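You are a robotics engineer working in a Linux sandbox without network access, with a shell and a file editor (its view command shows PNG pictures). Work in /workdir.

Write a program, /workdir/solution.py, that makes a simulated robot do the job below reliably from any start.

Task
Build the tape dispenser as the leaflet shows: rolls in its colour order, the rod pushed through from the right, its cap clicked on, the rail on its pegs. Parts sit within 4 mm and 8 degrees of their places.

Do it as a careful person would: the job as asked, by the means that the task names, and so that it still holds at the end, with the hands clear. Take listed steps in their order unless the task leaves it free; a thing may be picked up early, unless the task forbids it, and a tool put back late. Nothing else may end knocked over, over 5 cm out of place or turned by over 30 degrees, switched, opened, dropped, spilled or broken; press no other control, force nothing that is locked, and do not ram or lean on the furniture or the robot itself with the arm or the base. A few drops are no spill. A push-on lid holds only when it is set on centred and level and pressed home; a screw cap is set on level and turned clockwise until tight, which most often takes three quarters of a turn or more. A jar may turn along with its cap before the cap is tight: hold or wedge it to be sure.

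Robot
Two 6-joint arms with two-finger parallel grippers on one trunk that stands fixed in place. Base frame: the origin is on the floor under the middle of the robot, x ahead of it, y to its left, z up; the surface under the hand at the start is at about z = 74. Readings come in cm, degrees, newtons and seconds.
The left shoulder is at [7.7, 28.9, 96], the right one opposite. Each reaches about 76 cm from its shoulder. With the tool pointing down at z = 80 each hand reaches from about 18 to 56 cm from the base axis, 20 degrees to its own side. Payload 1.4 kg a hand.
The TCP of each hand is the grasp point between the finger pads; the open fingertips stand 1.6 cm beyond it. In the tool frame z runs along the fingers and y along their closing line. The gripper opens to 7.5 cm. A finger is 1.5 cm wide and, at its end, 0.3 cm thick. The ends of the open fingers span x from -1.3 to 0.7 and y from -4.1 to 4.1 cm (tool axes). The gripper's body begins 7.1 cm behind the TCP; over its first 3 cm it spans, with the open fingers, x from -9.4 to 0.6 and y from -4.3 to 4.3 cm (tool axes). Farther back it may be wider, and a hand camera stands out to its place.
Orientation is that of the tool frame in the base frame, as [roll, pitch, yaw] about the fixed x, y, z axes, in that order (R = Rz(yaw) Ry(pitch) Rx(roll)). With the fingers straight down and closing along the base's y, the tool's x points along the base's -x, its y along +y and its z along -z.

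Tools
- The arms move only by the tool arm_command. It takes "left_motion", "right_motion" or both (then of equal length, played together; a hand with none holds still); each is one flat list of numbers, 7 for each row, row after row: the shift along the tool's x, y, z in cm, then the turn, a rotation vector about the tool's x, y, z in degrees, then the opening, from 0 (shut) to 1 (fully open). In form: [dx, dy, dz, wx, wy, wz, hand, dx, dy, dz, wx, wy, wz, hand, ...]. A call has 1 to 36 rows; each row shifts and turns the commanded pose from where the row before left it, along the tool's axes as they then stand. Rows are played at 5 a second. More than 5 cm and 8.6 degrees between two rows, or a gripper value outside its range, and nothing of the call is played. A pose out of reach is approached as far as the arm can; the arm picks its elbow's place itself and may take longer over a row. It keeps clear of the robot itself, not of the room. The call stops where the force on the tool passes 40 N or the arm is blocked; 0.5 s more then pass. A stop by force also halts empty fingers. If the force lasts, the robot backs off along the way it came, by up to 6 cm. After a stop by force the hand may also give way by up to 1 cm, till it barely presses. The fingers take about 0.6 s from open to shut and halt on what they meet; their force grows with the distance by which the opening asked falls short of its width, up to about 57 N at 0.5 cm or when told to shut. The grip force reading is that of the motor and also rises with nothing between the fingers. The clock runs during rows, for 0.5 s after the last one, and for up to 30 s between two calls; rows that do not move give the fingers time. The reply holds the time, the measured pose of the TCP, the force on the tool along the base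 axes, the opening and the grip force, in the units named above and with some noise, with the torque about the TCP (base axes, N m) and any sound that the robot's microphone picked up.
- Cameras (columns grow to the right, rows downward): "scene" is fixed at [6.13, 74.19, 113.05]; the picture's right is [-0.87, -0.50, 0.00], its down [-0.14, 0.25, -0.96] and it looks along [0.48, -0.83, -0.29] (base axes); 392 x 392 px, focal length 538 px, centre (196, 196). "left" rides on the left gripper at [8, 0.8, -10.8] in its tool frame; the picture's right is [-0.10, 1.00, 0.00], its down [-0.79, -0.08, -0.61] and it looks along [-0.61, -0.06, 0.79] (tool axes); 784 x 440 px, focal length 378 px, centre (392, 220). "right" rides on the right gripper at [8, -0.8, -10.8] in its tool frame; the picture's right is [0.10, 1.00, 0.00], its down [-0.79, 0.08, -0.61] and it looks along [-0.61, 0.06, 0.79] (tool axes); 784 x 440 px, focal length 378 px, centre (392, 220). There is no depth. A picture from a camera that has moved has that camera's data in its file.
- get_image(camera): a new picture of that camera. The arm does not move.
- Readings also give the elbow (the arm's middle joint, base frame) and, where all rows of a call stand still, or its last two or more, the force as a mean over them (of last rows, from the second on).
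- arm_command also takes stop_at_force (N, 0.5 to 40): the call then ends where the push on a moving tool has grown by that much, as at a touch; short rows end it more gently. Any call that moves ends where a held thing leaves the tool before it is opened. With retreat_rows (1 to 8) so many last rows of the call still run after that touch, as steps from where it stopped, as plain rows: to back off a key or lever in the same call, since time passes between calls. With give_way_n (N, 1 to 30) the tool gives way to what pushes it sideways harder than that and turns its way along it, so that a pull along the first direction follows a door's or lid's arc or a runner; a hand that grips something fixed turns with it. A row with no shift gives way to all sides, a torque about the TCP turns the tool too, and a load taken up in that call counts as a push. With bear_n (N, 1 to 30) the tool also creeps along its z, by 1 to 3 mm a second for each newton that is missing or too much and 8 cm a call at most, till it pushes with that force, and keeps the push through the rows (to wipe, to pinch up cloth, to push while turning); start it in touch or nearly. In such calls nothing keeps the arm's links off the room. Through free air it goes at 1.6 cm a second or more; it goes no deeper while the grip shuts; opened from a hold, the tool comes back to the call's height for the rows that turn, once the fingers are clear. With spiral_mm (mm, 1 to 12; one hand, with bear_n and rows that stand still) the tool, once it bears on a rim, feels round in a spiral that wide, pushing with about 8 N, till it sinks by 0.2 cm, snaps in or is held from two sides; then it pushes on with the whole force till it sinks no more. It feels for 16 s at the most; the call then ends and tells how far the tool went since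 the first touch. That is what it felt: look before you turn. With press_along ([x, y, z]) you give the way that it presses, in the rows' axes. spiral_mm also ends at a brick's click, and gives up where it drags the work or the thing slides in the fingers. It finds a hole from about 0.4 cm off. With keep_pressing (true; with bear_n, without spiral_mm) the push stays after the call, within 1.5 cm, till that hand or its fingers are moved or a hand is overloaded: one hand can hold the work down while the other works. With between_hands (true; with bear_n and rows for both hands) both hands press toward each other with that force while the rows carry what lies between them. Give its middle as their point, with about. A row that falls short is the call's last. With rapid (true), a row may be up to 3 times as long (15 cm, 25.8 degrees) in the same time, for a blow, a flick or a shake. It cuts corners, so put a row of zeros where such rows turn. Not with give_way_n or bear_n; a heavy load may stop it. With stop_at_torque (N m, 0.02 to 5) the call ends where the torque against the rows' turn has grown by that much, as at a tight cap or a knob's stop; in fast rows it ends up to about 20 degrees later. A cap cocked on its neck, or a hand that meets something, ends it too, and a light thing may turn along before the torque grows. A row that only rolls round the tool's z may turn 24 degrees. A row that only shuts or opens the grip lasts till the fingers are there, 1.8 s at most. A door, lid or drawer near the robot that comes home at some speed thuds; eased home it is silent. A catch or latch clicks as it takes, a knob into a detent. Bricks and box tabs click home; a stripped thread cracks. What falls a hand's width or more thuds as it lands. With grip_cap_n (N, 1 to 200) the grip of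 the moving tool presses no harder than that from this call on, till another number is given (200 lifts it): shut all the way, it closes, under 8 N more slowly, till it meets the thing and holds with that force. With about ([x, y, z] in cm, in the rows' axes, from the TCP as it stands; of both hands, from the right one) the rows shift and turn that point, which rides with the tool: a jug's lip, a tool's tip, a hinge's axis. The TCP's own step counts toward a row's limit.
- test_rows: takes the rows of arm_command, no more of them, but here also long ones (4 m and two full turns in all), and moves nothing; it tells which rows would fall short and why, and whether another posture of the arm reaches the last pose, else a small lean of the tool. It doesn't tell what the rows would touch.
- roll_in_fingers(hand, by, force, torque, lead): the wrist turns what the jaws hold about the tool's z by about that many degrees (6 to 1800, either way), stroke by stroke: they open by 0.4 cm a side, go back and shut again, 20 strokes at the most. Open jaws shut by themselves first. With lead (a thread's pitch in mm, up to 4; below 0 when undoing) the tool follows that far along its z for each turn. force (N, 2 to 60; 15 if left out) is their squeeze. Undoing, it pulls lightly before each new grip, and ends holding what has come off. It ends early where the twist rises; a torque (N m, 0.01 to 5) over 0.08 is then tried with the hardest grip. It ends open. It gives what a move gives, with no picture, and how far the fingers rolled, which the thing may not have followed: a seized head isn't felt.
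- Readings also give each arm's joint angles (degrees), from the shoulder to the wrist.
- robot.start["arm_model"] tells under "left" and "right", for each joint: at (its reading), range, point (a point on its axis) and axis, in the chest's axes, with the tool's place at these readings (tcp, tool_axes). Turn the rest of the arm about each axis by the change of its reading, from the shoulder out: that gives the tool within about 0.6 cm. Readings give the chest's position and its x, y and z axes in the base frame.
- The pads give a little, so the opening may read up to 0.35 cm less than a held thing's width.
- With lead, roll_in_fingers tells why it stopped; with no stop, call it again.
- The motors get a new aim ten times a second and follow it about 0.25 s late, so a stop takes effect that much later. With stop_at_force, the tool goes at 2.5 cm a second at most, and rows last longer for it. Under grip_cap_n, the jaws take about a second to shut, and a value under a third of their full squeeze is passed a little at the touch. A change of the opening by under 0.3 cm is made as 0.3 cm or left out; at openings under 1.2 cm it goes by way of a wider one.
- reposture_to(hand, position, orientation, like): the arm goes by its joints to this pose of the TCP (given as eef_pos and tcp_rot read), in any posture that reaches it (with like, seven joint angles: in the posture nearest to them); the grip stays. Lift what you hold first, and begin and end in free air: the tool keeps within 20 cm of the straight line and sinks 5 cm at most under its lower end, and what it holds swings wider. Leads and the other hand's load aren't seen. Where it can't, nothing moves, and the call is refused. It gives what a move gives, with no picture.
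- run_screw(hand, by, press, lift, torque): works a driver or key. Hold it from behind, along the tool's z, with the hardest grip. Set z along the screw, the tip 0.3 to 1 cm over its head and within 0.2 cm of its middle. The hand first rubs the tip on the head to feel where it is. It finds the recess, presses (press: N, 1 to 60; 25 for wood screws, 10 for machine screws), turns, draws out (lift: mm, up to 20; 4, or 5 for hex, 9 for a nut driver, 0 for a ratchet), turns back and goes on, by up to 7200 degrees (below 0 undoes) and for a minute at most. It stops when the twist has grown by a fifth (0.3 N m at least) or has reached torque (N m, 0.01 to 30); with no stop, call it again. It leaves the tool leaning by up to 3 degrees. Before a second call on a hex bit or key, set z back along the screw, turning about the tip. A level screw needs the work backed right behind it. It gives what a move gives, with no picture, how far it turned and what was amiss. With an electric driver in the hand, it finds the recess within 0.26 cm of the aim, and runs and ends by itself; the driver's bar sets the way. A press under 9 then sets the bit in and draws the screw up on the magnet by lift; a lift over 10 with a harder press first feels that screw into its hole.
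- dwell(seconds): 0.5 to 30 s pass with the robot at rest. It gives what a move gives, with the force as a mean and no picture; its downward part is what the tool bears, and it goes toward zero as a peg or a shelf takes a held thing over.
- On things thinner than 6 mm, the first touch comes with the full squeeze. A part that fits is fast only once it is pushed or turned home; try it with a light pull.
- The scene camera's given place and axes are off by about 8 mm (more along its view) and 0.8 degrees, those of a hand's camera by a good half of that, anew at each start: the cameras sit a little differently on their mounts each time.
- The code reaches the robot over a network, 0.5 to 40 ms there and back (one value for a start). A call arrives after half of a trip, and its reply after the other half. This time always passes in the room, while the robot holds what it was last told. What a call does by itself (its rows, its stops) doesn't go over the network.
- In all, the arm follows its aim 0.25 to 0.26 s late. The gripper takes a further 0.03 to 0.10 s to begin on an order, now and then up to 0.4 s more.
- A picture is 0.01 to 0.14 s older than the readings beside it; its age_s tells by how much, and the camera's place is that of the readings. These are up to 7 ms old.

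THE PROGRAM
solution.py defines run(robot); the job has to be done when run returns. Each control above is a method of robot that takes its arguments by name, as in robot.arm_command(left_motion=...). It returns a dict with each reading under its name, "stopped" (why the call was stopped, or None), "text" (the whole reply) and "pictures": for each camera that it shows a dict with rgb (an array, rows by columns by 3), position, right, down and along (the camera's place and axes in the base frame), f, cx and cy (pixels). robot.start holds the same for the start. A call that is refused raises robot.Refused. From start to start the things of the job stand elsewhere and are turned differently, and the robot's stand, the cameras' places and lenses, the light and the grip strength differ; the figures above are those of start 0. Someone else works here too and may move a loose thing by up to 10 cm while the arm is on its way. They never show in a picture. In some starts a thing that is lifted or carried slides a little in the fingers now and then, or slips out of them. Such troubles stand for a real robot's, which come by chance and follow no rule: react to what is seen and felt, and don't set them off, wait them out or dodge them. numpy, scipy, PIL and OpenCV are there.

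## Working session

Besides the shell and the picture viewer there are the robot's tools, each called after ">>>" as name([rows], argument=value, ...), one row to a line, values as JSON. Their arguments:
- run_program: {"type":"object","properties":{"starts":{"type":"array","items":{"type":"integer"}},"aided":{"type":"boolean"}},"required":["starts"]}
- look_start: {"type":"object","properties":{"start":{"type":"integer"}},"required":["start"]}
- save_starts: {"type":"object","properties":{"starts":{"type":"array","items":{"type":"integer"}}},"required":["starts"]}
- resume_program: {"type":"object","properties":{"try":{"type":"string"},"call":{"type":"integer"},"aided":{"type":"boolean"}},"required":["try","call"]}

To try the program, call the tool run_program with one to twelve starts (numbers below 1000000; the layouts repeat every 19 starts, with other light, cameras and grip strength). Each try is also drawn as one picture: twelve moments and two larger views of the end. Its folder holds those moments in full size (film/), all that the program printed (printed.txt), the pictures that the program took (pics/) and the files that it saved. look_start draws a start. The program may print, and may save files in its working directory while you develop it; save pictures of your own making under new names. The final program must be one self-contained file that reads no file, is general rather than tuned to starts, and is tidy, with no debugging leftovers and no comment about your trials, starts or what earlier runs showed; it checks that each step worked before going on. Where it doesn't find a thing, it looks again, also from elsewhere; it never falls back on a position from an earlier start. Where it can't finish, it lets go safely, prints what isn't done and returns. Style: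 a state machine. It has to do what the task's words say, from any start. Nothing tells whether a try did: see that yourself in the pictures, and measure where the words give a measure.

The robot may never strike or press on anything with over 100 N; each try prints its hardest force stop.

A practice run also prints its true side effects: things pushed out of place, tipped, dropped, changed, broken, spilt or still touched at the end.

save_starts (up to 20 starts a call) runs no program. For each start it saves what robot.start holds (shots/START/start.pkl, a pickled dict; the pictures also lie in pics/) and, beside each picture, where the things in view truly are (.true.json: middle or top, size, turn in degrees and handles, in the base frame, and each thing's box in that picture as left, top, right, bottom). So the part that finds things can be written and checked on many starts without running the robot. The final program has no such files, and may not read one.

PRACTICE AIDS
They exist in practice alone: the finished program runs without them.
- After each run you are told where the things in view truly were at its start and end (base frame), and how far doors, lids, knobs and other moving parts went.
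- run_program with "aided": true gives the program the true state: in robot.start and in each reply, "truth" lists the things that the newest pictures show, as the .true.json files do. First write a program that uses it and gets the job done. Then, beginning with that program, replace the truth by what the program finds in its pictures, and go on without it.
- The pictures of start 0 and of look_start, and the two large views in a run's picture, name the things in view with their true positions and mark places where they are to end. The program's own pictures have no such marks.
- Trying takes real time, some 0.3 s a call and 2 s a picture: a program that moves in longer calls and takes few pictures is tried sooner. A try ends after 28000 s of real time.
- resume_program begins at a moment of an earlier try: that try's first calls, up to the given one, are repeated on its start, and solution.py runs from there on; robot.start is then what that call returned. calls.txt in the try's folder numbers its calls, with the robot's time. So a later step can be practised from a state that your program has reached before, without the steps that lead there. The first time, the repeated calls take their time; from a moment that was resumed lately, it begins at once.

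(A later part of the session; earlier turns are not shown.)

```bash
cd /workdir && cat src/a_head.py src/f_arm.py
```

```text
"""Builds the washi tape dispenser from its leaflet with two soft arms.

All lengths are in cm. Work is done in the frame of the blue board: origin in the middle of
its top, x away from the robot, y to the left. The board's printed grid gives the true pose
of a hand camera in every picture, and the parts are located by fitting their outlines.
"""
import collections
import itertools

import cv2
import numpy as np
from scipy.spatial import ConvexHull

EYE = np.eye(3)
X, Y, Z = EYE


np.set_printoptions(precision=2, suppress=True, linewidth=200)  #dev
LOG, KEEP, TRACE = [], [], []  #dev
def note(*a): LOG.append(" ".join("%.2f" % x if isinstance(x, float) else str(x) for x in a))  #dev
class Trouble(Exception):
    """A step did not work; the state machine looks again and decides what to do."""


# ---------------------------------------------------------------- geometry

def cross(a, b):
    return np.array([a[1] * b[2] - a[2] * b[1], a[2] * b[0] - a[0] * b[2], a[0] * b[1] - a[1] * b[0]])


def unit(v):
    return v / max(np.linalg.norm(v), 1e-12)


def turn(w):
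    """Rotation matrix of a rotation vector in radians."""
    return cv2.Rodrigues(np.asarray(w, float))[0]


def rotvec(R):
    w = np.array([R[2, 1] - R[1, 2], R[0, 2] - R[2, 0], R[1, 0] - R[0, 1]]) / 2
    s, c = np.linalg.norm(w), (np.trace(R) - 1) / 2
    if s < 1e-3 and c < 0:
        return cv2.Rodrigues(np.ascontiguousarray(R))[0].ravel()
    return w * (np.arctan2(s, c) / s if s > 1e-9 else 1.0)


def frame(R=EYE, p=(0, 0, 0)):
    T = np.eye(4)
    T[:3, :3], T[:3, 3] = R, p
    return T


def shift(x=0.0, y=0.0, z=0.0):
    return frame(p=(x, y, z))


def spin(axis, degrees):
    return frame(turn(np.asarray(axis) * np.radians(degrees)))


def flat(x, y, yaw, z=0.0):
    return shift(x, y, z) @ spin(Z, yaw)


def inverse(T):
    return frame(T[:3, :3].T, -T[:3, :3].T @ T[:3, 3])


def apply(T, points):
    return np.asarray(points, float) @ T[:3, :3].T + T[:3, 3]


def difference(A, B):
    """Shift and rotation vector, in the outer axes, that take pose A to pose B."""
    return np.concatenate([B[:3, 3] - A[:3, 3], rotvec(B[:3, :3] @ A[:3, :3].T)])


def nudge(T, d):
    return frame(turn(d[3:]) @ T[:3, :3], T[:3, 3] + d[:3])


def apart(A, B):
    """Distance in cm and angle in degrees between two poses."""
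    d = difference(A, B)
    return np.linalg.norm(d[:3]), np.degrees(np.linalg.norm(d[3:]))


def between(A, B, speed):
    """Poses on the straight way from A to B, one for each row of a move at that speed in cm/s."""
    way, (far, angle) = difference(A, B), apart(A, B)
    return [nudge(A, s * way) for s in np.linspace(0, 1, int(max(far * 5 / speed, angle / 4)) + 2)[1:]]


def yaw_of(T):
    return np.degrees(np.arctan2(-T[0, 1], T[1, 1]))


def wrap(degrees, period=360.0):
    return (degrees + period / 2) % period - period / 2


def angle_about(axis, a, b):
    return np.arctan2(axis @ cross(a, b), a @ b - (a @ axis) * (b @ axis))


def square_up(M):
    u, _, v = np.linalg.svd(np.asarray(M, float))
    return u @ v


def box(x, y, z):
    return np.array(list(itertools.product(x, y, z)), float)


def ring(radius, y, count=24, centre=(0.0, 0.0)):
    """Points of a circle about an axis along y."""
    a = np.arange(count) * 2 * np.pi / count
    return np.c_[centre[0] + radius * np.cos(a), np.full(count, y), centre[1] + radius * np.sin(a)]


def drum(radius, y0, y1, count=24):
    return np.vstack([ring(radius, y0, count), ring(radius, y1, count)])


class Solid:
    """A convex body."""

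    def __init__(self, points):
        points = np.asarray(points, float)
        hull = ConvexHull(points)
        self.points = points[hull.vertices]
        self.planes = np.unique(hull.equations.round(5), axis=0)
        self.centre = self.points.mean(0)
        self.radius = np.linalg.norm(self.points - self.centre, axis=1).max()
        edges = [points[hull.simplices[i, k - 1]] - points[hull.simplices[i, k - 2]]
                 for i, row in enumerate(hull.neighbors) for k, j in enumerate(row)
                 if hull.equations[i, :3] @ hull.equations[j, :3] < 0.9999]
        directions = []
        for edge in map(unit, sorted(edges, key=lambda e: -e @ e)):
            if len(directions) < 6 and all(abs(edge @ d) < 0.999 for d in directions):
                directions.append(edge)
        self.directions = np.array(directions)

    def gap(self, other, pose):
        """Lower bound of the distance to another body at a pose in this one's frame; negative in overlap."""
        R = pose[:3, :3]
        crossed = np.cross(self.directions[:, None], other.directions @ R.T).reshape(-1, 3)
        lengths = np.linalg.norm(crossed, axis=1)
        points = apply(pose, other.points)
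        axes = np.vstack([self.planes[:, :3], other.planes[:, :3] @ R.T, unit(points.mean(0) - self.centre),
                          crossed[lengths > 0.05] / lengths[lengths > 0.05, None]])
        mine, theirs = self.points @ axes.T, points @ axes.T
        return max((theirs.min(0) - mine.max(0)).max(), (mine.min(0) - theirs.max(0)).max())

    def blocks(self, eye, points, margin):
        """Which of the sight lines from the eye to the points pass through the body."""
        height = self.planes[:, :3] @ eye + self.planes[:, 3] - margin
        rate = (points - eye) @ self.planes[:, :3].T
        t = -height / np.where(np.abs(rate) < 1e-9, 1e-9, rate)
        enter = np.where(rate < 0, t, 0).max(1)
        leave = np.where(rate >= 0, t, 1).min(1)
        return enter < leave


def clearance(these, those, enough=3.0):
    """The least distance between two lists of (solid, pose), or `enough` if it is more."""
    if not these or not those:
        return enough
    a, b = (np.array([[*apply(T, s.centre), s.radius] for s, T in group]) for group in (these, those))
    bounds = np.linalg.norm(a[:, None, :3] - b[:, :3], axis=2) - a[:, None, 3] - b[:, 3]
    least = enough
    for i, j in zip(*np.unravel_index(np.argsort(bounds, axis=None), bounds.shape)):
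        if bounds[i, j] >= least:
            break
        relative = inverse(these[i][1]) @ those[j][1]
        for one, other, T in ((these[i][0], those[j][0], relative), (those[j][0], these[i][0], inverse(relative))):
            if (one.planes @ np.r_[apply(T, other.centre), 1]).max() - other.radius >= least:
                break
        else:
            least = min(least, these[i][0].gap(those[j][0], relative))
    return least


# ---------------------------------------------------------------- one arm

FRICTION = np.array([0.23, 0.65, 0.56, 0.35, 0.43, 0.45])   # degrees by which each joint trails its aim
STIFFNESS = np.array([80.0, 80, 80, 11, 10, 10])            # N m per radian
FLEX = 0.022                                                 # cm for each newton that the motors do not see
PLAY = 0.15
BOARD_GUESS = (36.0, 0.0, 74.8)


def tool_axes(yaw=0.0, pitch=0.0, roll=0.0):
    """Fingers down with the camera on the near side, then leaned forward, sideways and turned."""
    return spin(Z, yaw) @ spin(X, roll) @ spin(Y, 180 - pitch)


def eased(count):
    return (1 - np.cos(np.pi * np.arange(1, count + 1) / count)) / 2


class Lag:
    """By how many degrees each joint trails its aim: a bias from loads, and friction against its motion."""

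    SCATTER = np.array([0.05] * 3 + [0.0027] * 3)   # of the tool, from one stop to the next

    def __init__(self):
        self.bias, self.friction = np.zeros(6), FRICTION.copy()
        self.cov = np.diag(np.repeat([0.5, 0.12], 6)) ** 2

    def at(self, lead):
        return self.bias + self.friction * lead

    def lead(self, lag):
        return np.clip((lag - self.bias) / self.friction, -1, 1)

    def doubt(self, bias, friction=0.0):
        self.cov = self.cov + np.diag(np.repeat([bias, friction], 6)) ** 2

    def learn(self, lead, lag, jacobian):
        """Takes in the lag of the joints that were sliding when a move ended."""
        spread = np.linalg.pinv(jacobian) * self.SCATTER
        scatter, sliding = spread @ spread.T, np.abs(lead) == 1
        self.cov[:6, :6] += 0.2 * scatter
        H = np.c_[np.eye(6), np.diag(lead)][sliding]
        gain = self.cov @ H.T @ np.linalg.inv(H @ self.cov @ H.T + (scatter + 0.002 * np.eye(6))[sliding][:, sliding])
        step = gain @ (lag - self.at(lead))[sliding]
        self.bias, self.friction = self.bias + step[:6], np.clip(self.friction + step[6:], 0.3 * FRICTION, 2.5 * FRICTION)
        self.cov = self.cov - gain @ H @ self.cov


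def send(paths, **options):
    """Plays joint aims and openings on one arm or both; tells why the motion was cut short, if it was."""
    arms = list(paths)
    for first in range(0, len(paths[arms[0]]), 36):
        motions = {arm.hand + "_motion": arm.rows(paths[arm][first:first + 36]) for arm in arms}
        reply = arms[0].robot.arm_command(**motions, **options)
        for arm in arms:
            arm.read(reply)
        for arm in arms: TRACE.append(dict(hand=arm.hand, aims=np.array([p[0] for p in paths[arm][first:first + 36]]), q=arm.q, bias=np.c_[arm.lag.bias, arm.lag.friction], f=reply[arm.hand + "_wrist_force"], t=reply[arm.hand + "_ft_torque"], load=arm.load and arm.load.name, time=reply["time"], text=reply["text"], J=arm.kin.jacobian(arm.q)))  #dev
        if reply["stopped"] or "short" in reply["text"]:
            note("STOP", reply["stopped"], reply["text"][:200])  #dev
            for arm in arms:
                arm.resync()
            return reply["stopped"] or "fell short"
    return None


class Arm:
    """A hand with its camera. Poses are the true ones, in the board's frame."""

    def __init__(self, robot, hand):
        self.robot, self.hand, self.side = robot, hand, 1 if hand == "left" else -1
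        self.kin = Kinematics(robot.start, hand)
        self.cal = Calibration(self.kin, BOARD_GUESS)
        self.q, self.slack, self.mount, self.lag = None, np.zeros(6), None, Lag()
        self.load, self.hold, self.grasp = None, None, None
        self.read(robot.start)
        self.aim, self.opening = self.q, min(self.width, OPEN)

    def read(self, reply):
        roll, pitch, yaw = reply[self.hand + "_tcp_rot"]
        self.reading = shift(*reply[self.hand + "_eef_pos"]) @ spin(Z, yaw) @ spin(Y, pitch) @ spin(X, roll)
        rounded, q = np.array(reply[self.hand + "_joint angles"])[JOINTS], self.kin.inverse(self.reading)
        q = rounded if q is None or np.abs(q - rounded).max() > 3 else q
        if self.q is not None:
            self.slack = np.clip(self.slack + (q - self.q) / PLAY, -1, 1)
        self.q, self.reply = q, reply
        self.width, self.squeeze = reply[self.hand + "_gripper_width"], reply[self.hand + "_grip_force"]

    def resync(self):
        self.aim = self.q + self.lag.at(0)
        self.lag.doubt(0.5)

    @property
    def pose(self):
        return self.cal.pose(self.q, self.slack)

    def joints(self, pose):
        """Motor angles for a pose, or None if it is not well within reach."""
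        q = self.cal.joints(pose)
        if q is None or q[2] < 18 or (q < self.kin.limits[:, 0] + 3).any() or (q > self.kin.limits[:, 1] - 3).any():
            return None
        return q

    def strain(self, q):
        """How awkward a posture is: 0 when easy, about 1 near a limit."""
        room = np.minimum(q - self.kin.limits[:, 0], self.kin.limits[:, 1] - q)
        return (np.maximum(1 - room / 20, 0) ** 2).sum() + max((55 - q[2]) / 37, 0) ** 2

    def solids(self, q=None, width=None):
        """The hand and the forearm."""
        q = self.q if q is None else q
        tool, points, axes = self.kin.chain(q)
        along = unit(points[3] - points[2])
        forearm = inverse(tool) @ frame(np.array([along, axes[2], cross(along, axes[2])]).T, points[3])
        pose = self.cal.pose(q, self.slack)
        return hand_solids(pose, self.width if width is None else width) + [(FOREARM, pose @ forearm)]

    def rows(self, path):
        numbers = []
        for aim, opening in path:
            step = inverse(self.kin.forward(self.aim)) @ self.kin.forward(aim)
            numbers += [*step[:3, 3], *np.degrees(rotvec(step[:3, :3])), min(max(opening / OPEN, 0), 1)]
            self.aim, self.opening = aim, opening
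        return [float(n) for n in numbers]

    def play(self, aims, opening=None, **options):
        opening = self.opening if opening is None else opening
        return send({self: [(aim, opening) for aim in aims]}, **options)

    def led(self, path):
        """Aims that run ahead of a joint path by as much as each joint trails, and the joints' last directions."""
        lead, aims = self.lag.lead(self.aim - self.q), []
        for before, q in zip([self.q, *path], path):
            lead = np.clip(lead + (q - before) / 0.08, -1, 1)
            aims.append(q + self.lag.at(lead))
        return aims, lead

    def follow(self, path, opening=None, free=True, **options):
        """Moves along a joint path and comes to rest. A move in free air teaches the lag."""
        start, (aims, lead) = self.q, self.led(path)
        stopped = self.play(aims + aims[-1:], opening, **options)
        way = np.abs(self.q - start).max()
        self.lag.doubt(min(0.01 + 0.015 * way, 0.4), min(0.005 + 0.003 * way, 0.06))
        if free and not stopped:
            driven = ((path[-1] - np.array([start, *path])) * lead).max(0) > 0.7
            self.lag.learn(lead * driven, self.aim - self.q, self.kin.jacobian(self.q))
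        return stopped

    def swing(self, *goals, opening=None, speed=16.0):
        """Moves every joint evenly to its goal, from one posture to the next."""
        path = []
        for start, goal in zip((self.q, *goals), goals):
            poses = [self.kin.forward(start + s * (goal - start)) for s in np.linspace(0, 1, 7)]
            far, angle = 6 * np.max([apart(a, b) for a, b in zip(poses, poses[1:])], axis=0)
            path += [start + s * (goal - start) for s in eased(int(np.pi / 2 * max(far * 5 / speed, angle / 7)) + 2)]
        return self.follow(path, opening)

    def through(self, poses):
        """The joint path through poses, of which the first is about the present one."""
        path = [self.cal.joints(pose, self.slack) for pose in poses]
        if any(q is None for q in path):
            raise Trouble("a move is out of reach")
        return [q + (self.q - path[0]) * s for q, s in zip(path, np.linspace(1, 0, len(path)))][1:]

    def line(self, goal, speed=4.0, opening=None, **options):
        return self.follow(self.through([self.pose, *between(self.pose, goal, speed)]), opening, **options)

    def reach(self, goal, tolerance):
        """Goes straight to a pose in free air, again if a load makes the hand fall short of it."""
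        for _ in range(4):
            if apart(self.pose, goal)[0] > tolerance:
                self.line(goal)

    def arrive(self, goal, way=-1.5 * Z):
        """Comes to a pose along a way, with a run-up for every joint: only that makes the stop repeatable."""
        start, end = (self.cal.joints(pose) for pose in (shift(*-way) @ goal, goal))
        if start is None or end is None:
            raise Trouble("a move is out of reach")
        side = np.where(end - start > -0.2, 1, -1)
        run, end = side * np.maximum(np.abs(end - start), 1.0), self.cal.joints(goal, side)
        back = end - run - self.q
        path = [self.q + s * back for s in eased(int(np.abs(back).max() / 2) + 2)]
        return self.follow(path + [end - s * run for s in np.linspace(1, 0, 5)])

    def grip(self, opening, force=200):
        self.play([self.aim], opening, grip_cap_n=force)

    def picture(self):
        view = View(self.robot.get_image(camera=self.hand)["pictures"][self.hand])
        if self.mount is None:
            self.find_mount(view)
        return view

    def find_mount(self, view):
        """Where the camera truly sits on the hand, from the outline of the open fingers."""
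        view.pose = inverse(self.reading) @ view.given
        fit = Fit(finger_outline(self.width), np.eye(4), [0.45] * 3 + [0.4] * 3, [view])
        if fit.support > 0.8:
            self.mount = inverse(fit.pose) @ view.pose

    def look(self, free=True):
        """A picture with the camera's true pose. In free air it also teaches the calibration."""
        view, back = self.picture(), inverse(self.mount)
        view.stand(self.pose, self.mount, self.width)
        fix = grid_fix(view, view.pose)
        if fix is not None:
            fix = self.whole_cells(view, fix)
        if fix is not None:
            view.stand(fix @ back, self.mount, self.width)
            view.fixed = True
            if free:
                self.cal.learn(self.q, self.slack, view.tool)
            self.cal.pin(self.q, self.slack, view.tool)
        return view

    def whole_cells(self, view, fix):
        """Settles which grid cells are in view, by the calibration and by the board's rims."""
        cells = [None, None]
        for _ in range(2 if self.cal.anchor is not None else 0):
            steps = [range(-2, 3) if cell is None else [cell] for cell in cells]
            options = [shift(GRID * i, GRID * j) @ fix for i, j in itertools.product(*steps)]
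            misfit = self.cal.misfit(self.q, self.slack, [T @ inverse(self.mount) for T in options])
            best, second = np.sort([*misfit, np.inf])[:2]
            if best < 60 and second > 2 * best + 10:
                return options[misfit.argmin()]
            cells = edge_cells(view, fix)
        cells = edge_cells(view, fix)
        return None if None in cells else shift(GRID * cells[0], GRID * cells[1]) @ fix


class Push:
    """A hand that bears along a line through a point of its tool, with the give of its joints made up for."""

    def __init__(self, arm, origin, point, way):
        self.arm, self.origin, self.point, self.way = arm, origin, np.asarray(point, float), way
        self.force, self.trim = 0.0, np.zeros(6)

    @property
    def depth(self):
        """How far the hand has come beyond its origin."""
        return self.way @ (apply(self.arm.pose, self.point) - apply(self.origin, self.point)) - FLEX * self.force

    def posture(self, depth):
        q = self.arm.cal.joints(shift(*(depth + FLEX * self.force) * self.way) @ self.origin, self.arm.slack)
        if q is None:
            raise Trouble("a push is out of reach")
        return q

    def give(self, q):
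        """The degrees by which each joint gives under one newton."""
        way = self.way @ self.arm.cal.robot[:3, :3]
        lever = self.arm.kin.forward(q)[:3, :3] @ self.point
        return np.degrees(np.degrees(np.r_[way, cross(lever, way)] @ self.arm.kin.jacobian(q)) / 100 / STIFFNESS)

    def path(self, depth):
        """Rows toward a depth, which also take out what the hand is off its line."""
        arm, q = self.arm, self.posture(depth)
        self.trim = 0.8 * self.trim + 0.6 * (self.posture(self.depth) - arm.q)
        goal = q + arm.lag.at(0) + self.force * self.give(q) + self.trim
        return [(arm.aim + s * (goal - arm.aim), arm.opening) for s in (1 / 3, 2 / 3, 1)]


class Weight(Push):
    """A push that holds a thing down; how deep the hand is tells nothing about the work."""

    depth = 0.0


class Press:
    """One hand drives along its line while the other, if there is one, stands its ground against it."""

    def __init__(self, driver, anvil=None, balance=0.0):
        self.driver, self.anvil, self.balance, self.snapped, self.force = driver, anvil, balance, False, 0.0

    @property
    def backed(self):
        return self.anvil.depth if self.anvil else 0.0

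    def step(self, depth):
        paths = {self.driver.arm: self.driver.path(depth)}
        if self.anvil:
            self.anvil.force = self.driver.force + self.balance
            paths[self.anvil.arm] = self.anvil.path(0)
        stopped, leeway = send(paths), 4 + self.driver.force / 4
        self.balance = np.clip(self.balance - 1.6 * self.backed, -leeway, leeway)
        self.snapped |= any(sound in self.driver.arm.reply["text"] for sound in ("snap", "click"))
        note("  vice %.1f %.1f  %.2f %.2f" % (self.driver.force, self.balance, self.driver.depth, self.backed), *[(difference(shift(*p.depth * p.way) @ p.origin, p.arm.pose) * [1, 1, 1, 57, 57, 57])[[0, 2, 3, 5]] for p in (self.driver, self.anvil) if p], self.driver.arm.reply[self.driver.arm.hand + "_wrist_force"], "SNAP" * self.snapped)  #dev
        if stopped:
            self.driver.force = self.balance = 0.0
        return stopped

    def close(self, depth, rate, most, known=0.0):
        """Presses on to a depth, a snap or the most force, then eases off; tells how far it stayed short.

        The force grows by up to that rate in each step in which the hand falls behind, and faster
        while it is under one that is known to be needed.
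        """
        driver = self.driver
        for step in range(100):
            before = driver.depth
            if self.step(min(before + 0.8, depth + 0.3 - self.backed)):
                break
            if driver.depth + self.backed > depth or self.snapped or driver.force > most:
                break
            gain = max(rate, (known - driver.force) / 2)
            driver.force = max(driver.force + gain * max(1 - (driver.depth - before) / 0.6, -1.5), 0)
        reached, short, self.force, balance = driver.depth, depth - driver.depth - self.backed, driver.force, self.balance
        note("pressed %d steps %.1f N short %.2f" % (step, self.force, short), self.snapped)  #dev
        tru(driver.arm, "end")  #dev
        for share in np.linspace(1, 0, int(self.force / 5) + 2)[1:]:
            driver.force, self.balance = share * self.force, share * balance
            if self.step(reached):
                break
        for push in filter(None, (driver, self.anvil)):
            push.arm.lag.doubt(0.5)
        return short
```

```bash
cd /workdir && cat src/b_kin.py src/e_parts.py src/h_scene.py
```

```text
# ---------------------------------------------------------------- arm model

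JOINTS = [0, 1, 3, 4, 5, 6]


class Kinematics:
    """The arm as its motors know it, in the robot's base frame; angles in degrees."""

    def __init__(self, start, hand):
        model = start["arm_model"][hand]
        chest = frame(square_up(np.array(start["chest axes"]).T), start["chest position"])
        self.at = np.array(model["at"], float)[JOINTS]
        self.limits = np.array(model["range"], float)[JOINTS]
        self.points = apply(chest, model["point"])[JOINTS]
        self.axes = np.array([unit(chest[:3, :3] @ model["axis"][j]) for j in JOINTS])
        self.tool = chest @ frame(square_up(np.array(model["tool_axes"]).T), model["tcp"])
        point, axis = self.points[5], self.axes[5]
        self.wrist = point + axis * ((self.points[4] - point) @ axis)
        self.wrist_in_tool = apply(inverse(self.tool), self.wrist)

    def chain(self, q):
        """The tool's pose and a point and the axis of every joint."""
        R, t, points, axes = EYE, np.zeros(3), [], []
        for point, axis, angle in zip(self.points, self.axes, np.radians(q - self.at)):
            points.append(R @ point + t)
            axes.append(R @ axis)
            R = R @ turn(axis * angle)
            t = points[-1] - R @ point
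        return frame(R, t) @ self.tool, np.array(points), np.array(axes)

    def forward(self, q):
        return self.chain(q)[0]

    def jacobian(self, q):
        """Tool shift (cm) and turn (radians) for each degree of each joint."""
        T, points, axes = self.chain(q)
        return np.radians(np.vstack([np.cross(axes, T[:3, 3] - points).T, axes.T]))

    def inverse(self, T):
        """Joint angles with the elbow up, or None if the pose is too far."""
        p, (up, pitch, _, _, sway, roll) = self.points, self.axes
        wrist = apply(T, self.wrist_in_tool)
        swing = angle_about(up, self.wrist - p[0], wrist - p[0])
        back = turn(-up * swing)
        wrist = p[0] + back @ (wrist - p[0])
        D = back @ T[:3, :3] @ self.tool[:3, :3].T
        side = pitch @ cross(sway, roll)
        lean = (np.arcsin(np.clip(pitch @ D @ roll, -1, 1)) - np.arcsin(pitch @ roll)) * np.sign(side)
        leaned = turn(sway * lean)
        total = angle_about(pitch, leaned @ roll, D @ roll)
        pitched = turn(pitch * total)
        twist = angle_about(roll, sway, (pitched @ leaned).T @ D @ sway)
        reach = wrist - pitched @ (self.wrist - p[3]) - p[1]
        upper, fore = p[2] - p[1], p[3] - p[2]
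        bend = (reach @ reach - upper @ upper - fore @ fore) / (2 * np.linalg.norm(upper) * np.linalg.norm(fore))
        if abs(bend) > 1:
            return None
        rest = angle_about(pitch, upper, fore)
        elbow = np.sign(rest) * np.arccos(bend) - rest
        shoulder = angle_about(pitch, upper + turn(pitch * elbow) @ fore, reach)
        q = self.at + np.degrees([swing, shoulder, elbow, total - shoulder - elbow, lean, twist])
        middle = self.limits.mean(1)
        return middle + wrap(q - middle)


class Calibration:
    """Where the hand truly is for given motor angles, learnt from the camera's fixes on the board.

    Its unknowns are the joints' zero errors, their sag under gravity, their play and the
    board's place. What they leave unexplained at the newest fix is applied near that fix.
    """

    MEAN = np.array([0] * 6 + [0.0, 0.3, 0.4, 0.3, 0.3, 0.0] + [0.18, 0, 0, 0, 0.04, 0.04] + [0] * 4, float)
    SPREAD = np.array([0.7, 1, 2, 2.5, 2.5, 4] + [0.01, 0.3, 0.4, 0.4, 0.4, 0.01] + [0.06, 0.02, 0.02, 0.02, 0.05, 0.05]
                      + [1.5, 1.5, 0.3, 2])
    NOISE = np.array([0.12, 0.12, 0.1, 0.005, 0.005, 0.004])

    def __init__(self, kinematics, board):
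        self.kin = kinematics
        self.value = self.MEAN.copy()
        self.value[18:21] = board
        self.cov = np.diag(self.SPREAD ** 2)
        self.anchor, self.rest = None, np.zeros(6)

    def gravity(self, q):
        T, points, axes = self.kin.chain(q)
        centres = [points[1:3].mean(0), points[2:4].mean(0), points[4], points[5] + 5 * T[:3, 2]]
        torque = np.zeros(6)
        for centre, mass, last in zip(centres, (1.0, 0.8, 0.5, 0.9), (1, 2, 3, 5)):
            arm = centre - points[:last + 1]
            torque[:last + 1] += 0.0981 * mass * (arm[:, 0] * axes[:last + 1, 1] - arm[:, 1] * axes[:last + 1, 0])
        return (torque - [0, 6, 4.7, 0.4, 0, 0]) * [1, 0.2, 1, 1, 1, 1]

    @staticmethod
    def board(value):
        return flat(value[18], value[19], value[21], value[20])

    @property
    def robot(self):
        """The robot's base frame in the board's frame."""
        return inverse(self.board(self.value))

    @staticmethod
    def offsets(value, gravity, side):
        return value[:6] + value[6:12] * gravity - value[12:18] * side

    def modelled(self, q, side, value=None, gravity=None):
        value = self.value if value is None else value
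        gravity = self.gravity(q) if gravity is None else gravity
        return inverse(self.board(value)) @ self.kin.forward(q + self.offsets(value, gravity, side))

    def local(self, T):
        if self.anchor is None:
            return np.zeros(6)
        far, angle = apart(self.anchor, T)
        return self.rest * np.exp(-(far / 20) ** 2 - (angle / 60) ** 2)

    def pose(self, q, side):
        T = self.modelled(q, side)
        return nudge(T, self.local(T))

    def joints(self, T, side=0.0):
        q = self.kin.inverse(self.board(self.value) @ nudge(T, -self.local(T)))
        return None if q is None else q - self.offsets(self.value, self.gravity(q), side)

    def linear(self, q, side):
        gravity = self.gravity(q)
        T = self.modelled(q, side, self.value, gravity)
        steps = np.eye(len(self.value)) * 0.01
        return T, np.array([difference(T, self.modelled(q, side, self.value + s, gravity)) for s in steps]).T / 0.01

    def misfit(self, q, side, poses):
        """Squared Mahalanobis distance of each of these true poses from the expected one."""
        T, H = self.linear(q, side)
        weight = np.linalg.inv(H @ self.cov @ H.T + np.diag((1.5 * self.NOISE) ** 2))
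        errors = np.array([difference(T, P) for P in poses])
        return np.einsum("ni,ij,nj->n", errors, weight, errors)

    def learn(self, q, side, true):
        before = self.value.copy()
        for _ in range(2):
            T, H = self.linear(q, side)
            gain = self.cov @ H.T @ np.linalg.inv(H @ self.cov @ H.T + np.diag(self.NOISE ** 2))
            self.value = before + gain @ (difference(T, true) + H @ (self.value - before))
        self.cov = self.cov - gain @ H @ self.cov
        self.cov = (self.cov + self.cov.T) / 2

    def pin(self, q, side, true):
        self.anchor, self.rest = true, difference(self.modelled(q, side), true)


# ---------------------------------------------------------------- the hand and the parts

OPEN = 7.5
FINGER_BACK = [(0.57, 0.3, 1.45), (0.57, 0.36, 0.92), (0.57, 0.6, -0.18), (0.57, 0.73, -0.88), (0.57, 0.95, -1.58),
               (0.57, 1.4, -2.58), (0.57, 1.8, -3.58), (0.57, 2.2, -4.58), (0.57, 2.42, -5.08)]
FINGER_BLADE = [(-0.68, 0.03, 1.5), (-1.08, 0.05, 1.12), (-1.53, 0.06, 0.59), (-2.18, 0.08, -0.03),
                (-2.73, 0.11, -0.73), (-3.38, 0.15, -1.38), (-4.08, 0.2, -2.23)]
FINGER = [[(x, y, z) for z, far, thick in levels for x, y in ((0.6, 0), (0.6, thick), (far, 0), (far, 0.3))]
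          for levels in ([(1.6, -0.55, 0.3), (-1.2, -3.3, 0.8)], [(-1.2, -3.3, 0.8), (-5.2, -7.0, 2.5), (-7.1, -9.4, 2.6)])]
FINGER_SOLIDS = {side: [Solid(np.array(points) * [1, side, 1]) for points in FINGER] for side in (1, -1)}
PALM = Solid(box((-9.4, 0.65), (-5.6, 5.6), (-10.5, -6.5)))
WRIST = Solid(apply(shift(x=-4.4) @ spin(X, 90), drum(3.8, -22, -10, 8)))
FOREARM = Solid(box((-26, 4), (-4, 4), (-5, 5)))
CAMERA = Solid(np.vstack([box((7.0, 10.2), (-2, 2), (-13.4, -10)), box((-2,), (-1, 1), (-13.4, -11.5))]))


def finger_solids(tool, width):
    return [(solid, tool @ shift(y=side * width / 2)) for side in (1, -1) for solid in FINGER_SOLIDS[side]]


def hand_solids(tool, width):
    return finger_solids(tool, width) + [(PALM, tool), (WRIST, tool), (CAMERA, tool)]


def finger_outline(width):
    borders = []
    for side in (1, -1):
        back, blade = (np.array(path) * [1, side, 1] + side * width / 2 * Y for path in (FINGER_BACK, FINGER_BLADE))
        borders += [(back[::-side], X), (blade[::side], -side * Y)]
    return Shape("dark", [PALM.points - 9 * Z], borders=borders, spacing=0.15)


def rectangle(x, y, z):
    return closed(np.array([(-x, -y, z), (x, -y, z), (x, y, z), (-x, y, z)], float))


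def bores(radius, half, sides=(1, -1)):
    return [(closed(ring(radius, side * half)[::side]), side * Y) for side in sides]


# Every part's frame has y along the rod and z up, as the part sits in the finished dispenser.
DECK, PITCH, AXIS_X, AXIS_Z, PEG_X, PEG_Y = 2.6, 3.42, 1.2, 5.12, -3.6, 7.5
TOP, ROLL_Z = AXIS_Z + 3.7, 5.02
SLOTS = PITCH * (2.5 - np.arange(6))
CRADLES = PITCH * (2 - np.arange(5))
ROD_SEAT, CAP_SEAT, RAIL_SEAT = shift(AXIS_X, -0.3, AXIS_Z), shift(AXIS_X, 9.95, AXIS_Z), shift(PEG_X, 0, DECK + 1.3)
LEAN, HINGE = (0.12, 0.04, 0.1, 4, 0.5, 0.5), (0, 0, -3.1)   # how a divider can stand in its slot
THREADED = (0.1, 0.4, 0.15, 0.4, 0, 0.4)                     # how the rod and its cap can lie in the holes


def base_shape():
    wings = [[(AXIS_X + side * x, y + d, DECK + z) for x, z in ((0.9, 0), (2.25, 1.25), (2.47, 1.0), (1.5, 0))
              for d in (-1.25, 1.25)] for y in CRADLES for side in (1, -1)]
    pegs = [box((PEG_X - 0.3, PEG_X + 0.3), (y - 0.3, y + 0.3), (DECK, 4.1)) for y in (PEG_Y, -PEG_Y)]
    borders = [(rectangle(4.8, 10.0, DECK - 0.02), Z), ([(-1.75, -8.7, DECK), (-1.75, 8.7, DECK)], Z)]
    borders += [([(AXIS_X - 0.8 * side, y + 0.35 * side, DECK), (AXIS_X + 0.8 * side, y + 0.35 * side, DECK)], Z)
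                for y in SLOTS for side in (1, -1)]
    return Shape("white", [box((-4.8, 4.8), (-10, 10), (0, DECK))] + wings + pegs, borders=borders)


def divider_shape():
    corner = 1.4 * np.array([(np.cos(a), np.sin(a)) for a in np.radians(np.arange(0, 91, 18))]) + (1.4, 2.3)
    body = [(side * x, y, z) for x, z in [*corner, (2.8, -3.7)] for side in (1, -1) for y in (-0.25, 0.25)]
    return Shape("wood", [body], outlined=[0], borders=bores(0.6, 0.25), spacing=0.15)


def roll_shape(colour):
    return Shape(colour, [drum(2.2, -1.25, 1.25, 32)], outlined=[0], borders=bores(1.67, 1.25), spacing=0.2)


BASE, DIVIDER = base_shape(), divider_shape()
CAP = Shape("red", [np.vstack([drum(1.2, -1.1, 0.95), ring(1.05, 1.1)])], outlined=[0], borders=bores(0.5, 1.1, [-1, -1]), spacing=0.1)
RAIL = Shape("wood", [box((-0.7, 0.7), (-9, 9), (-1.3, 1.3)), box((-0.15, 0.15), (-8.8, 8.8), (1.3, 1.7))], outlined=[0])
ROD = Shape(("red", "steel"), [np.vstack([ring(1.05, -10.7), drum(1.2, -10.55, -8.52)]),
                               np.vstack([drum(0.5, -8.52, 10.1), ring(0.25, 10.7)])],
            outlined=[0, 1], spacing=0.2)
ROLL_COLOURS = ("pink", "yellow", "green", "blue", "purple")

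# The ways in which each part can rest: its pose over the mat, the turns to try, and the error of such a guess.
HALF_TURN, FULL_TURN = np.arange(0, 180, 5), np.arange(0, 360, 5)
BASE_RESTS = [(shift(), HALF_TURN, (0.7, 0.7, 0, 0, 0, 4))]
DIVIDER_RESTS = [(shift(z=3.7), (0,), (0.8, 0.4, 0.03, 0.5, 0, 2)),
                 (shift(z=3.7), HALF_TURN[::3], (0.5, 0.4, 0.03, 1, 0, 6)),
                 (shift(z=0.25) @ spin(X, 90), FULL_TURN[::3], (0.4, 0.03, 0.4, 1, 8, 1))]
ROLL_RESTS = [(shift(z=2.4), (0,), (0.8, 0.4, 0.08, 0, 0, 3)),
              (shift(z=2.3), HALF_TURN[::3], (0.5, 0.4, 0.1, 0, 0, 9)),
              (shift(z=1.25) @ spin(X, 90), (0,), (0.4, 0.05, 0.4, 1, 0, 1))]
CAP_RESTS = [(shift(z=1.3), FULL_TURN[:18:3], (0.4, 0.4, 0.1, 0, 0, 12)),
             (shift(z=1.1) @ spin(X, 90), (0,), (0.4, 0.03, 0.4, 0, 0, 0))]
ROD_RESTS = [(shift(z=1.4), FULL_TURN, (0.5, 0.7, 0.02, 0.1, 0, 3)),
             (shift(z=0.87) @ spin(X, -2.1), FULL_TURN, (0.5, 0.7, 0.1, 1, 0, 3))]
RAIL_RESTS = [(shift(z=1.3), HALF_TURN, (0.5, 0.7, 0, 0, 0, 3)),
              (shift(z=0.7) @ spin(Y, 90), FULL_TURN, (0, 0.7, 0.5, 3, 0, 0))]


class Part:
    """A part and what is known of it: its pose on the board and, once built in, its seat on the base.

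    Twins are the turns that leave it the same; guises those that leave its outline the same.
    """

    def __init__(self, name, shape, rests, twins=(), guises=(), rack=None):
        self.name, self.shape, self.rests, self.rack = name, shape, rests, rack
        self.twins, self.guises = [shift(), *twins], [shift(), *guises]
        self.pose, self.spread, self.seat, self.place, self.round = None, None, None, None, False


# ---------------------------------------------------------------- the scene

LEAFLET = Solid([(x + 0.25 * z, y, z) for x in (19.5, 32) for y in (-32, 30) for z in (-1, 29)])
BESIDE = [Solid(box((-17, 32), (side * 47, side * 75), (-1, 6))) for side in (1, -1)]
TRUNK = [Solid(box((-20, 13), (-45, 45), (60, 89))), Solid(box((-20, 10), (-45, 45), (89, 105)))]


def lowest(bodies):
    return min(apply(T, solid.points)[:, 2].min() for solid, T in bodies)


def highest(bodies):
    return max(apply(T, solid.points)[:, 2].max() for solid, T in bodies)


class Scene:
    """Both arms and what is known of the things round them."""

    def __init__(self, robot):
        self.left, self.right = self.arms = Arm(robot, "left"), Arm(robot, "right")
        self.racks = []
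        self.base = Part("base", BASE, BASE_RESTS, guises=[spin(Z, 180)])
        self.rolls = [Part(colour + " roll", roll_shape(colour), ROLL_RESTS, [spin(Z, 180)], rack=(2.4, 2.8, 1.3))
                      for colour in ROLL_COLOURS]
        self.rod = Part("rod", ROD, ROD_RESTS, rack=(1.0, 8.0, 1.4))
        self.cap = Part("cap", CAP, CAP_RESTS, guises=[spin(Z, a) for a in (90, 180, 270)], rack=(1.3, 1.3, 0.7))
        self.dividers = [Part("divider", DIVIDER, DIVIDER_RESTS, [spin(Z, 180)], rack=(3.2, 0.9, 1.1)) for _ in SLOTS]
        self.rail = Part("rail", RAIL, RAIL_RESTS, [spin(Z, 180)])
        for part in (*self.rolls, self.rod, self.cap):
            part.round = True
        self.parts = [self.base, *self.rolls, self.rod, self.cap, *self.dividers, self.rail]

    def other(self, arm):
        return self.right if arm is self.left else self.left

    def bodies(self, without=(), racks=True):
        """The solids of all parts whose place is known, and of the racks."""
        return [body for part in self.parts if part.pose is not None and part not in without
                for body in part.shape.at(part.pose)] + self.racks * racks

    def room(self, arm, q, width=None, load=None, alone=False, enough=2.0):
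        """The clearance of an arm in a posture, with its load or with a given (part, hold)."""
        part, hold = load or (arm.load, arm.hold)
        *hand, forearm = arm.solids(q, width)
        hand += part.shape.at(arm.cal.pose(q, arm.slack) @ hold) if part else []
        fixed = [(solid, np.eye(4)) for solid in (LEAFLET, *BESIDE)]
        least = clearance(hand + [forearm], self.bodies([part]) + fixed, min(lowest(hand), enough))
        if not alone:
            least = clearance(hand + [forearm], self.other(arm).solids(), least + 2) - 2
        return clearance(hand, [(solid, arm.cal.robot) for solid in TRUNK], least + 1.5) - 1.5

    def height(self, arm, q):
        """How far the fingers or their load are over the mat."""
        tool = arm.cal.pose(q, arm.slack)
        return lowest(finger_solids(tool, arm.width) + (arm.load.shape.at(tool @ arm.hold) if arm.load else []))

    def passable(self, arm, route, width):
        """Whether the swings from posture to posture keep clear, and high except near their two ends."""
        ends = [(arm.kin.forward(q)[:3, 3], self.room(arm, q, width), self.height(arm, q)) for q in (route[0], route[-1])]
        for a, b in zip(route, route[1:]):
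            far, angle = apart(arm.kin.forward(a), arm.kin.forward(b))
            for s in np.linspace(0, 1, int(far / 1.5 + angle / 6) + 3)[1:]:
                q, need, high = a + s * (b - a), 1.5, 9.5
                for tip, room, height in ends:
                    away = arm.kin.forward(q)[:3, 3] - tip
                    need = min(need, room - 0.25 + 0.15 * np.linalg.norm(away))
                    high = min(high, height - 2.5 + np.linalg.norm(away[:2]))
                if self.height(arm, q) < high or self.room(arm, q, width, enough=need + 0.1) < need:
                    return False
        return True

    def nearest(self, arm, pose):
        """A posture in free air at this pose, or as near to it as the arm reaches."""
        easy = apply(arm.cal.robot, (31, 26 * arm.side, 93))
        for s in np.linspace(0, 1, 11):
            q = arm.joints(frame(pose[:3, :3], pose[:3, 3] + s * (easy - pose[:3, 3])))
            if q is not None and self.room(arm, q) > 1.5:
                return q
        return None

    def travel(self, arm, goal, opening=None):
        """Swings an arm to a posture, over whatever is in the way."""
        if goal is None:
            raise Trouble("a pose is out of reach")
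        width = max(arm.width, opening or 0)
        here, there = arm.pose, arm.cal.pose(goal, arm.slack)
        routes = [[]]
        for height in (10.5, 14, 18):
            up, over = (self.nearest(arm, shift(z=max(height - self.height(arm, q), 0)) @ T)
                        for q, T in ((arm.q, here), (goal, there)))
            routes += [[up], [over], [up, over]]
        routes += [[up, self.nearest(arm, self.parked(arm)), over]]
        for route in routes:
            if all(q is not None for q in route) and self.passable(arm, [arm.q, *route, goal], width):
                stopped = arm.swing(*route, goal, opening=opening)
                if stopped:
                    raise Trouble("the %s arm was stopped on its way: %s" % (arm.hand, stopped))
                return
        raise Trouble("the %s arm has no clear way" % arm.hand)

    def parked(self, arm):
        return arm.cal.robot @ shift(27, 36 * arm.side, 96) @ tool_axes(-30 * arm.side)

    def park(self, arm):
        q = self.nearest(arm, self.parked(arm))
        if q is None or np.abs(q - arm.q).max() > 5:
            self.travel(arm, q)

    def watch(self, arm, target, yaw, pitch, distance):
        """Brings a camera to where it has a point of the base in the clear part of its picture."""
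        axes = (self.base.pose @ tool_axes(yaw, pitch))[:3, :3]
        eye = apply(self.base.pose, target) - distance * axes @ arm.mount[:3, :3] @ unit(np.array([0, -0.3, 1]))
        self.travel(arm, self.nearest(arm, frame(axes, eye - axes @ arm.mount[:3, 3])), 0)

    def spot(self, x, y, yaw=0.0):
        """A pose on the mat, given by its place before the robot."""
        return flat(*apply(self.left.cal.robot, (x, y, 0))[:2], yaw)

    def look(self, arm, free=True):
        view = arm.look(free)
        view.fingers += self.other(arm).solids()
        KEEP.append(dict(jpg=cv2.imencode('.png', view.raw.astype(np.uint8))[1], f=view.f, pose=view.pose, fixed=view.fixed, tool=view.tool, width=arm.width, hand=arm.hand, parts=[p.pose for p in self.parts]))  #dev
        note('look', len(KEEP) - 1, arm.hand, view.fixed, arm.cal.rest[:3], arm.reply['time'])  #dev
        return view

    def fit(self, part, expected, spread, views, pivot=(0, 0, 0)):
        spread = np.array(spread) * [1, 1, 1, 1, not part.round, 1]
        riders = [rider for rider in self.parts if rider.seat is not None and part is self.base]
        others = self.bodies([part, *riders]) + [body for rider in riders for body in rider.shape.at(expected @ rider.seat)]
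        return Fit(part.shape, expected, spread, views, others, pivot)

    def book(self, part, pose):
        part.pose = pose
        if part.seat is not None:
            part.seat = inverse(self.base.pose) @ pose

    def set_base(self, pose):
        self.base.pose = pose
        for part in self.parts:
            if part.seat is not None:
                part.pose = None if pose is None else pose @ part.seat

    def best_guise(self, part, guess, spread, views):
        return max((self.fit(part, guess @ guise, spread, views) for guise in part.guises),
                   key=lambda fit: (fit.support - 0.6) * fit.count if fit.support > 0.6 else fit.support - 0.6)

    def lost(self):
        return [part for part in self.parts if part.pose is None and part.seat is None]

    def search(self, views):
        """Finds in these pictures the parts whose place is not known; each find explains what it hides."""
        fresh = []
        for threshold in (0.75, 0.62, 0.55, 0.5):
            for shape in dict.fromkeys(part.shape for part in self.lost()):
                fresh += self.search_shape(shape, views, threshold)
                self.set_base(self.base.pose)
        for part in fresh:
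            part.pose = self.fit(part, part.pose, np.array(part.spread) / 2, views).pose
        self.set_base(self.base.pose)

    def search_shape(self, shape, views, threshold):
        missing = [part for part in self.lost() if part.shape is shape]
        found, finds, part = [], [], missing[0]
        for unusual, (rest, yaws, spread) in enumerate(part.rests):
            for guess in candidates(views, shape, rest, yaws, (2 if unusual else 3) * len(missing) + 1, self.bodies(racks=False)):
                fit = self.best_guise(part, guess, spread, views)
                found += [(fit.support - 0.08 * bool(unusual), fit.pose, spread)] * (fit.count > 50)
        for support, pose, spread in sorted(found, key=lambda item: -item[0]):
            if missing and support > threshold and clearance(shape.at(pose), self.bodies(racks=False), 0) > -0.2:
                finds.append(missing.pop())
                finds[-1].pose, finds[-1].spread = pose, spread
                note("found", part.name, pose[:3, 3], round(yaw_of(pose), 1), support, threshold)  #dev
        return finds
```

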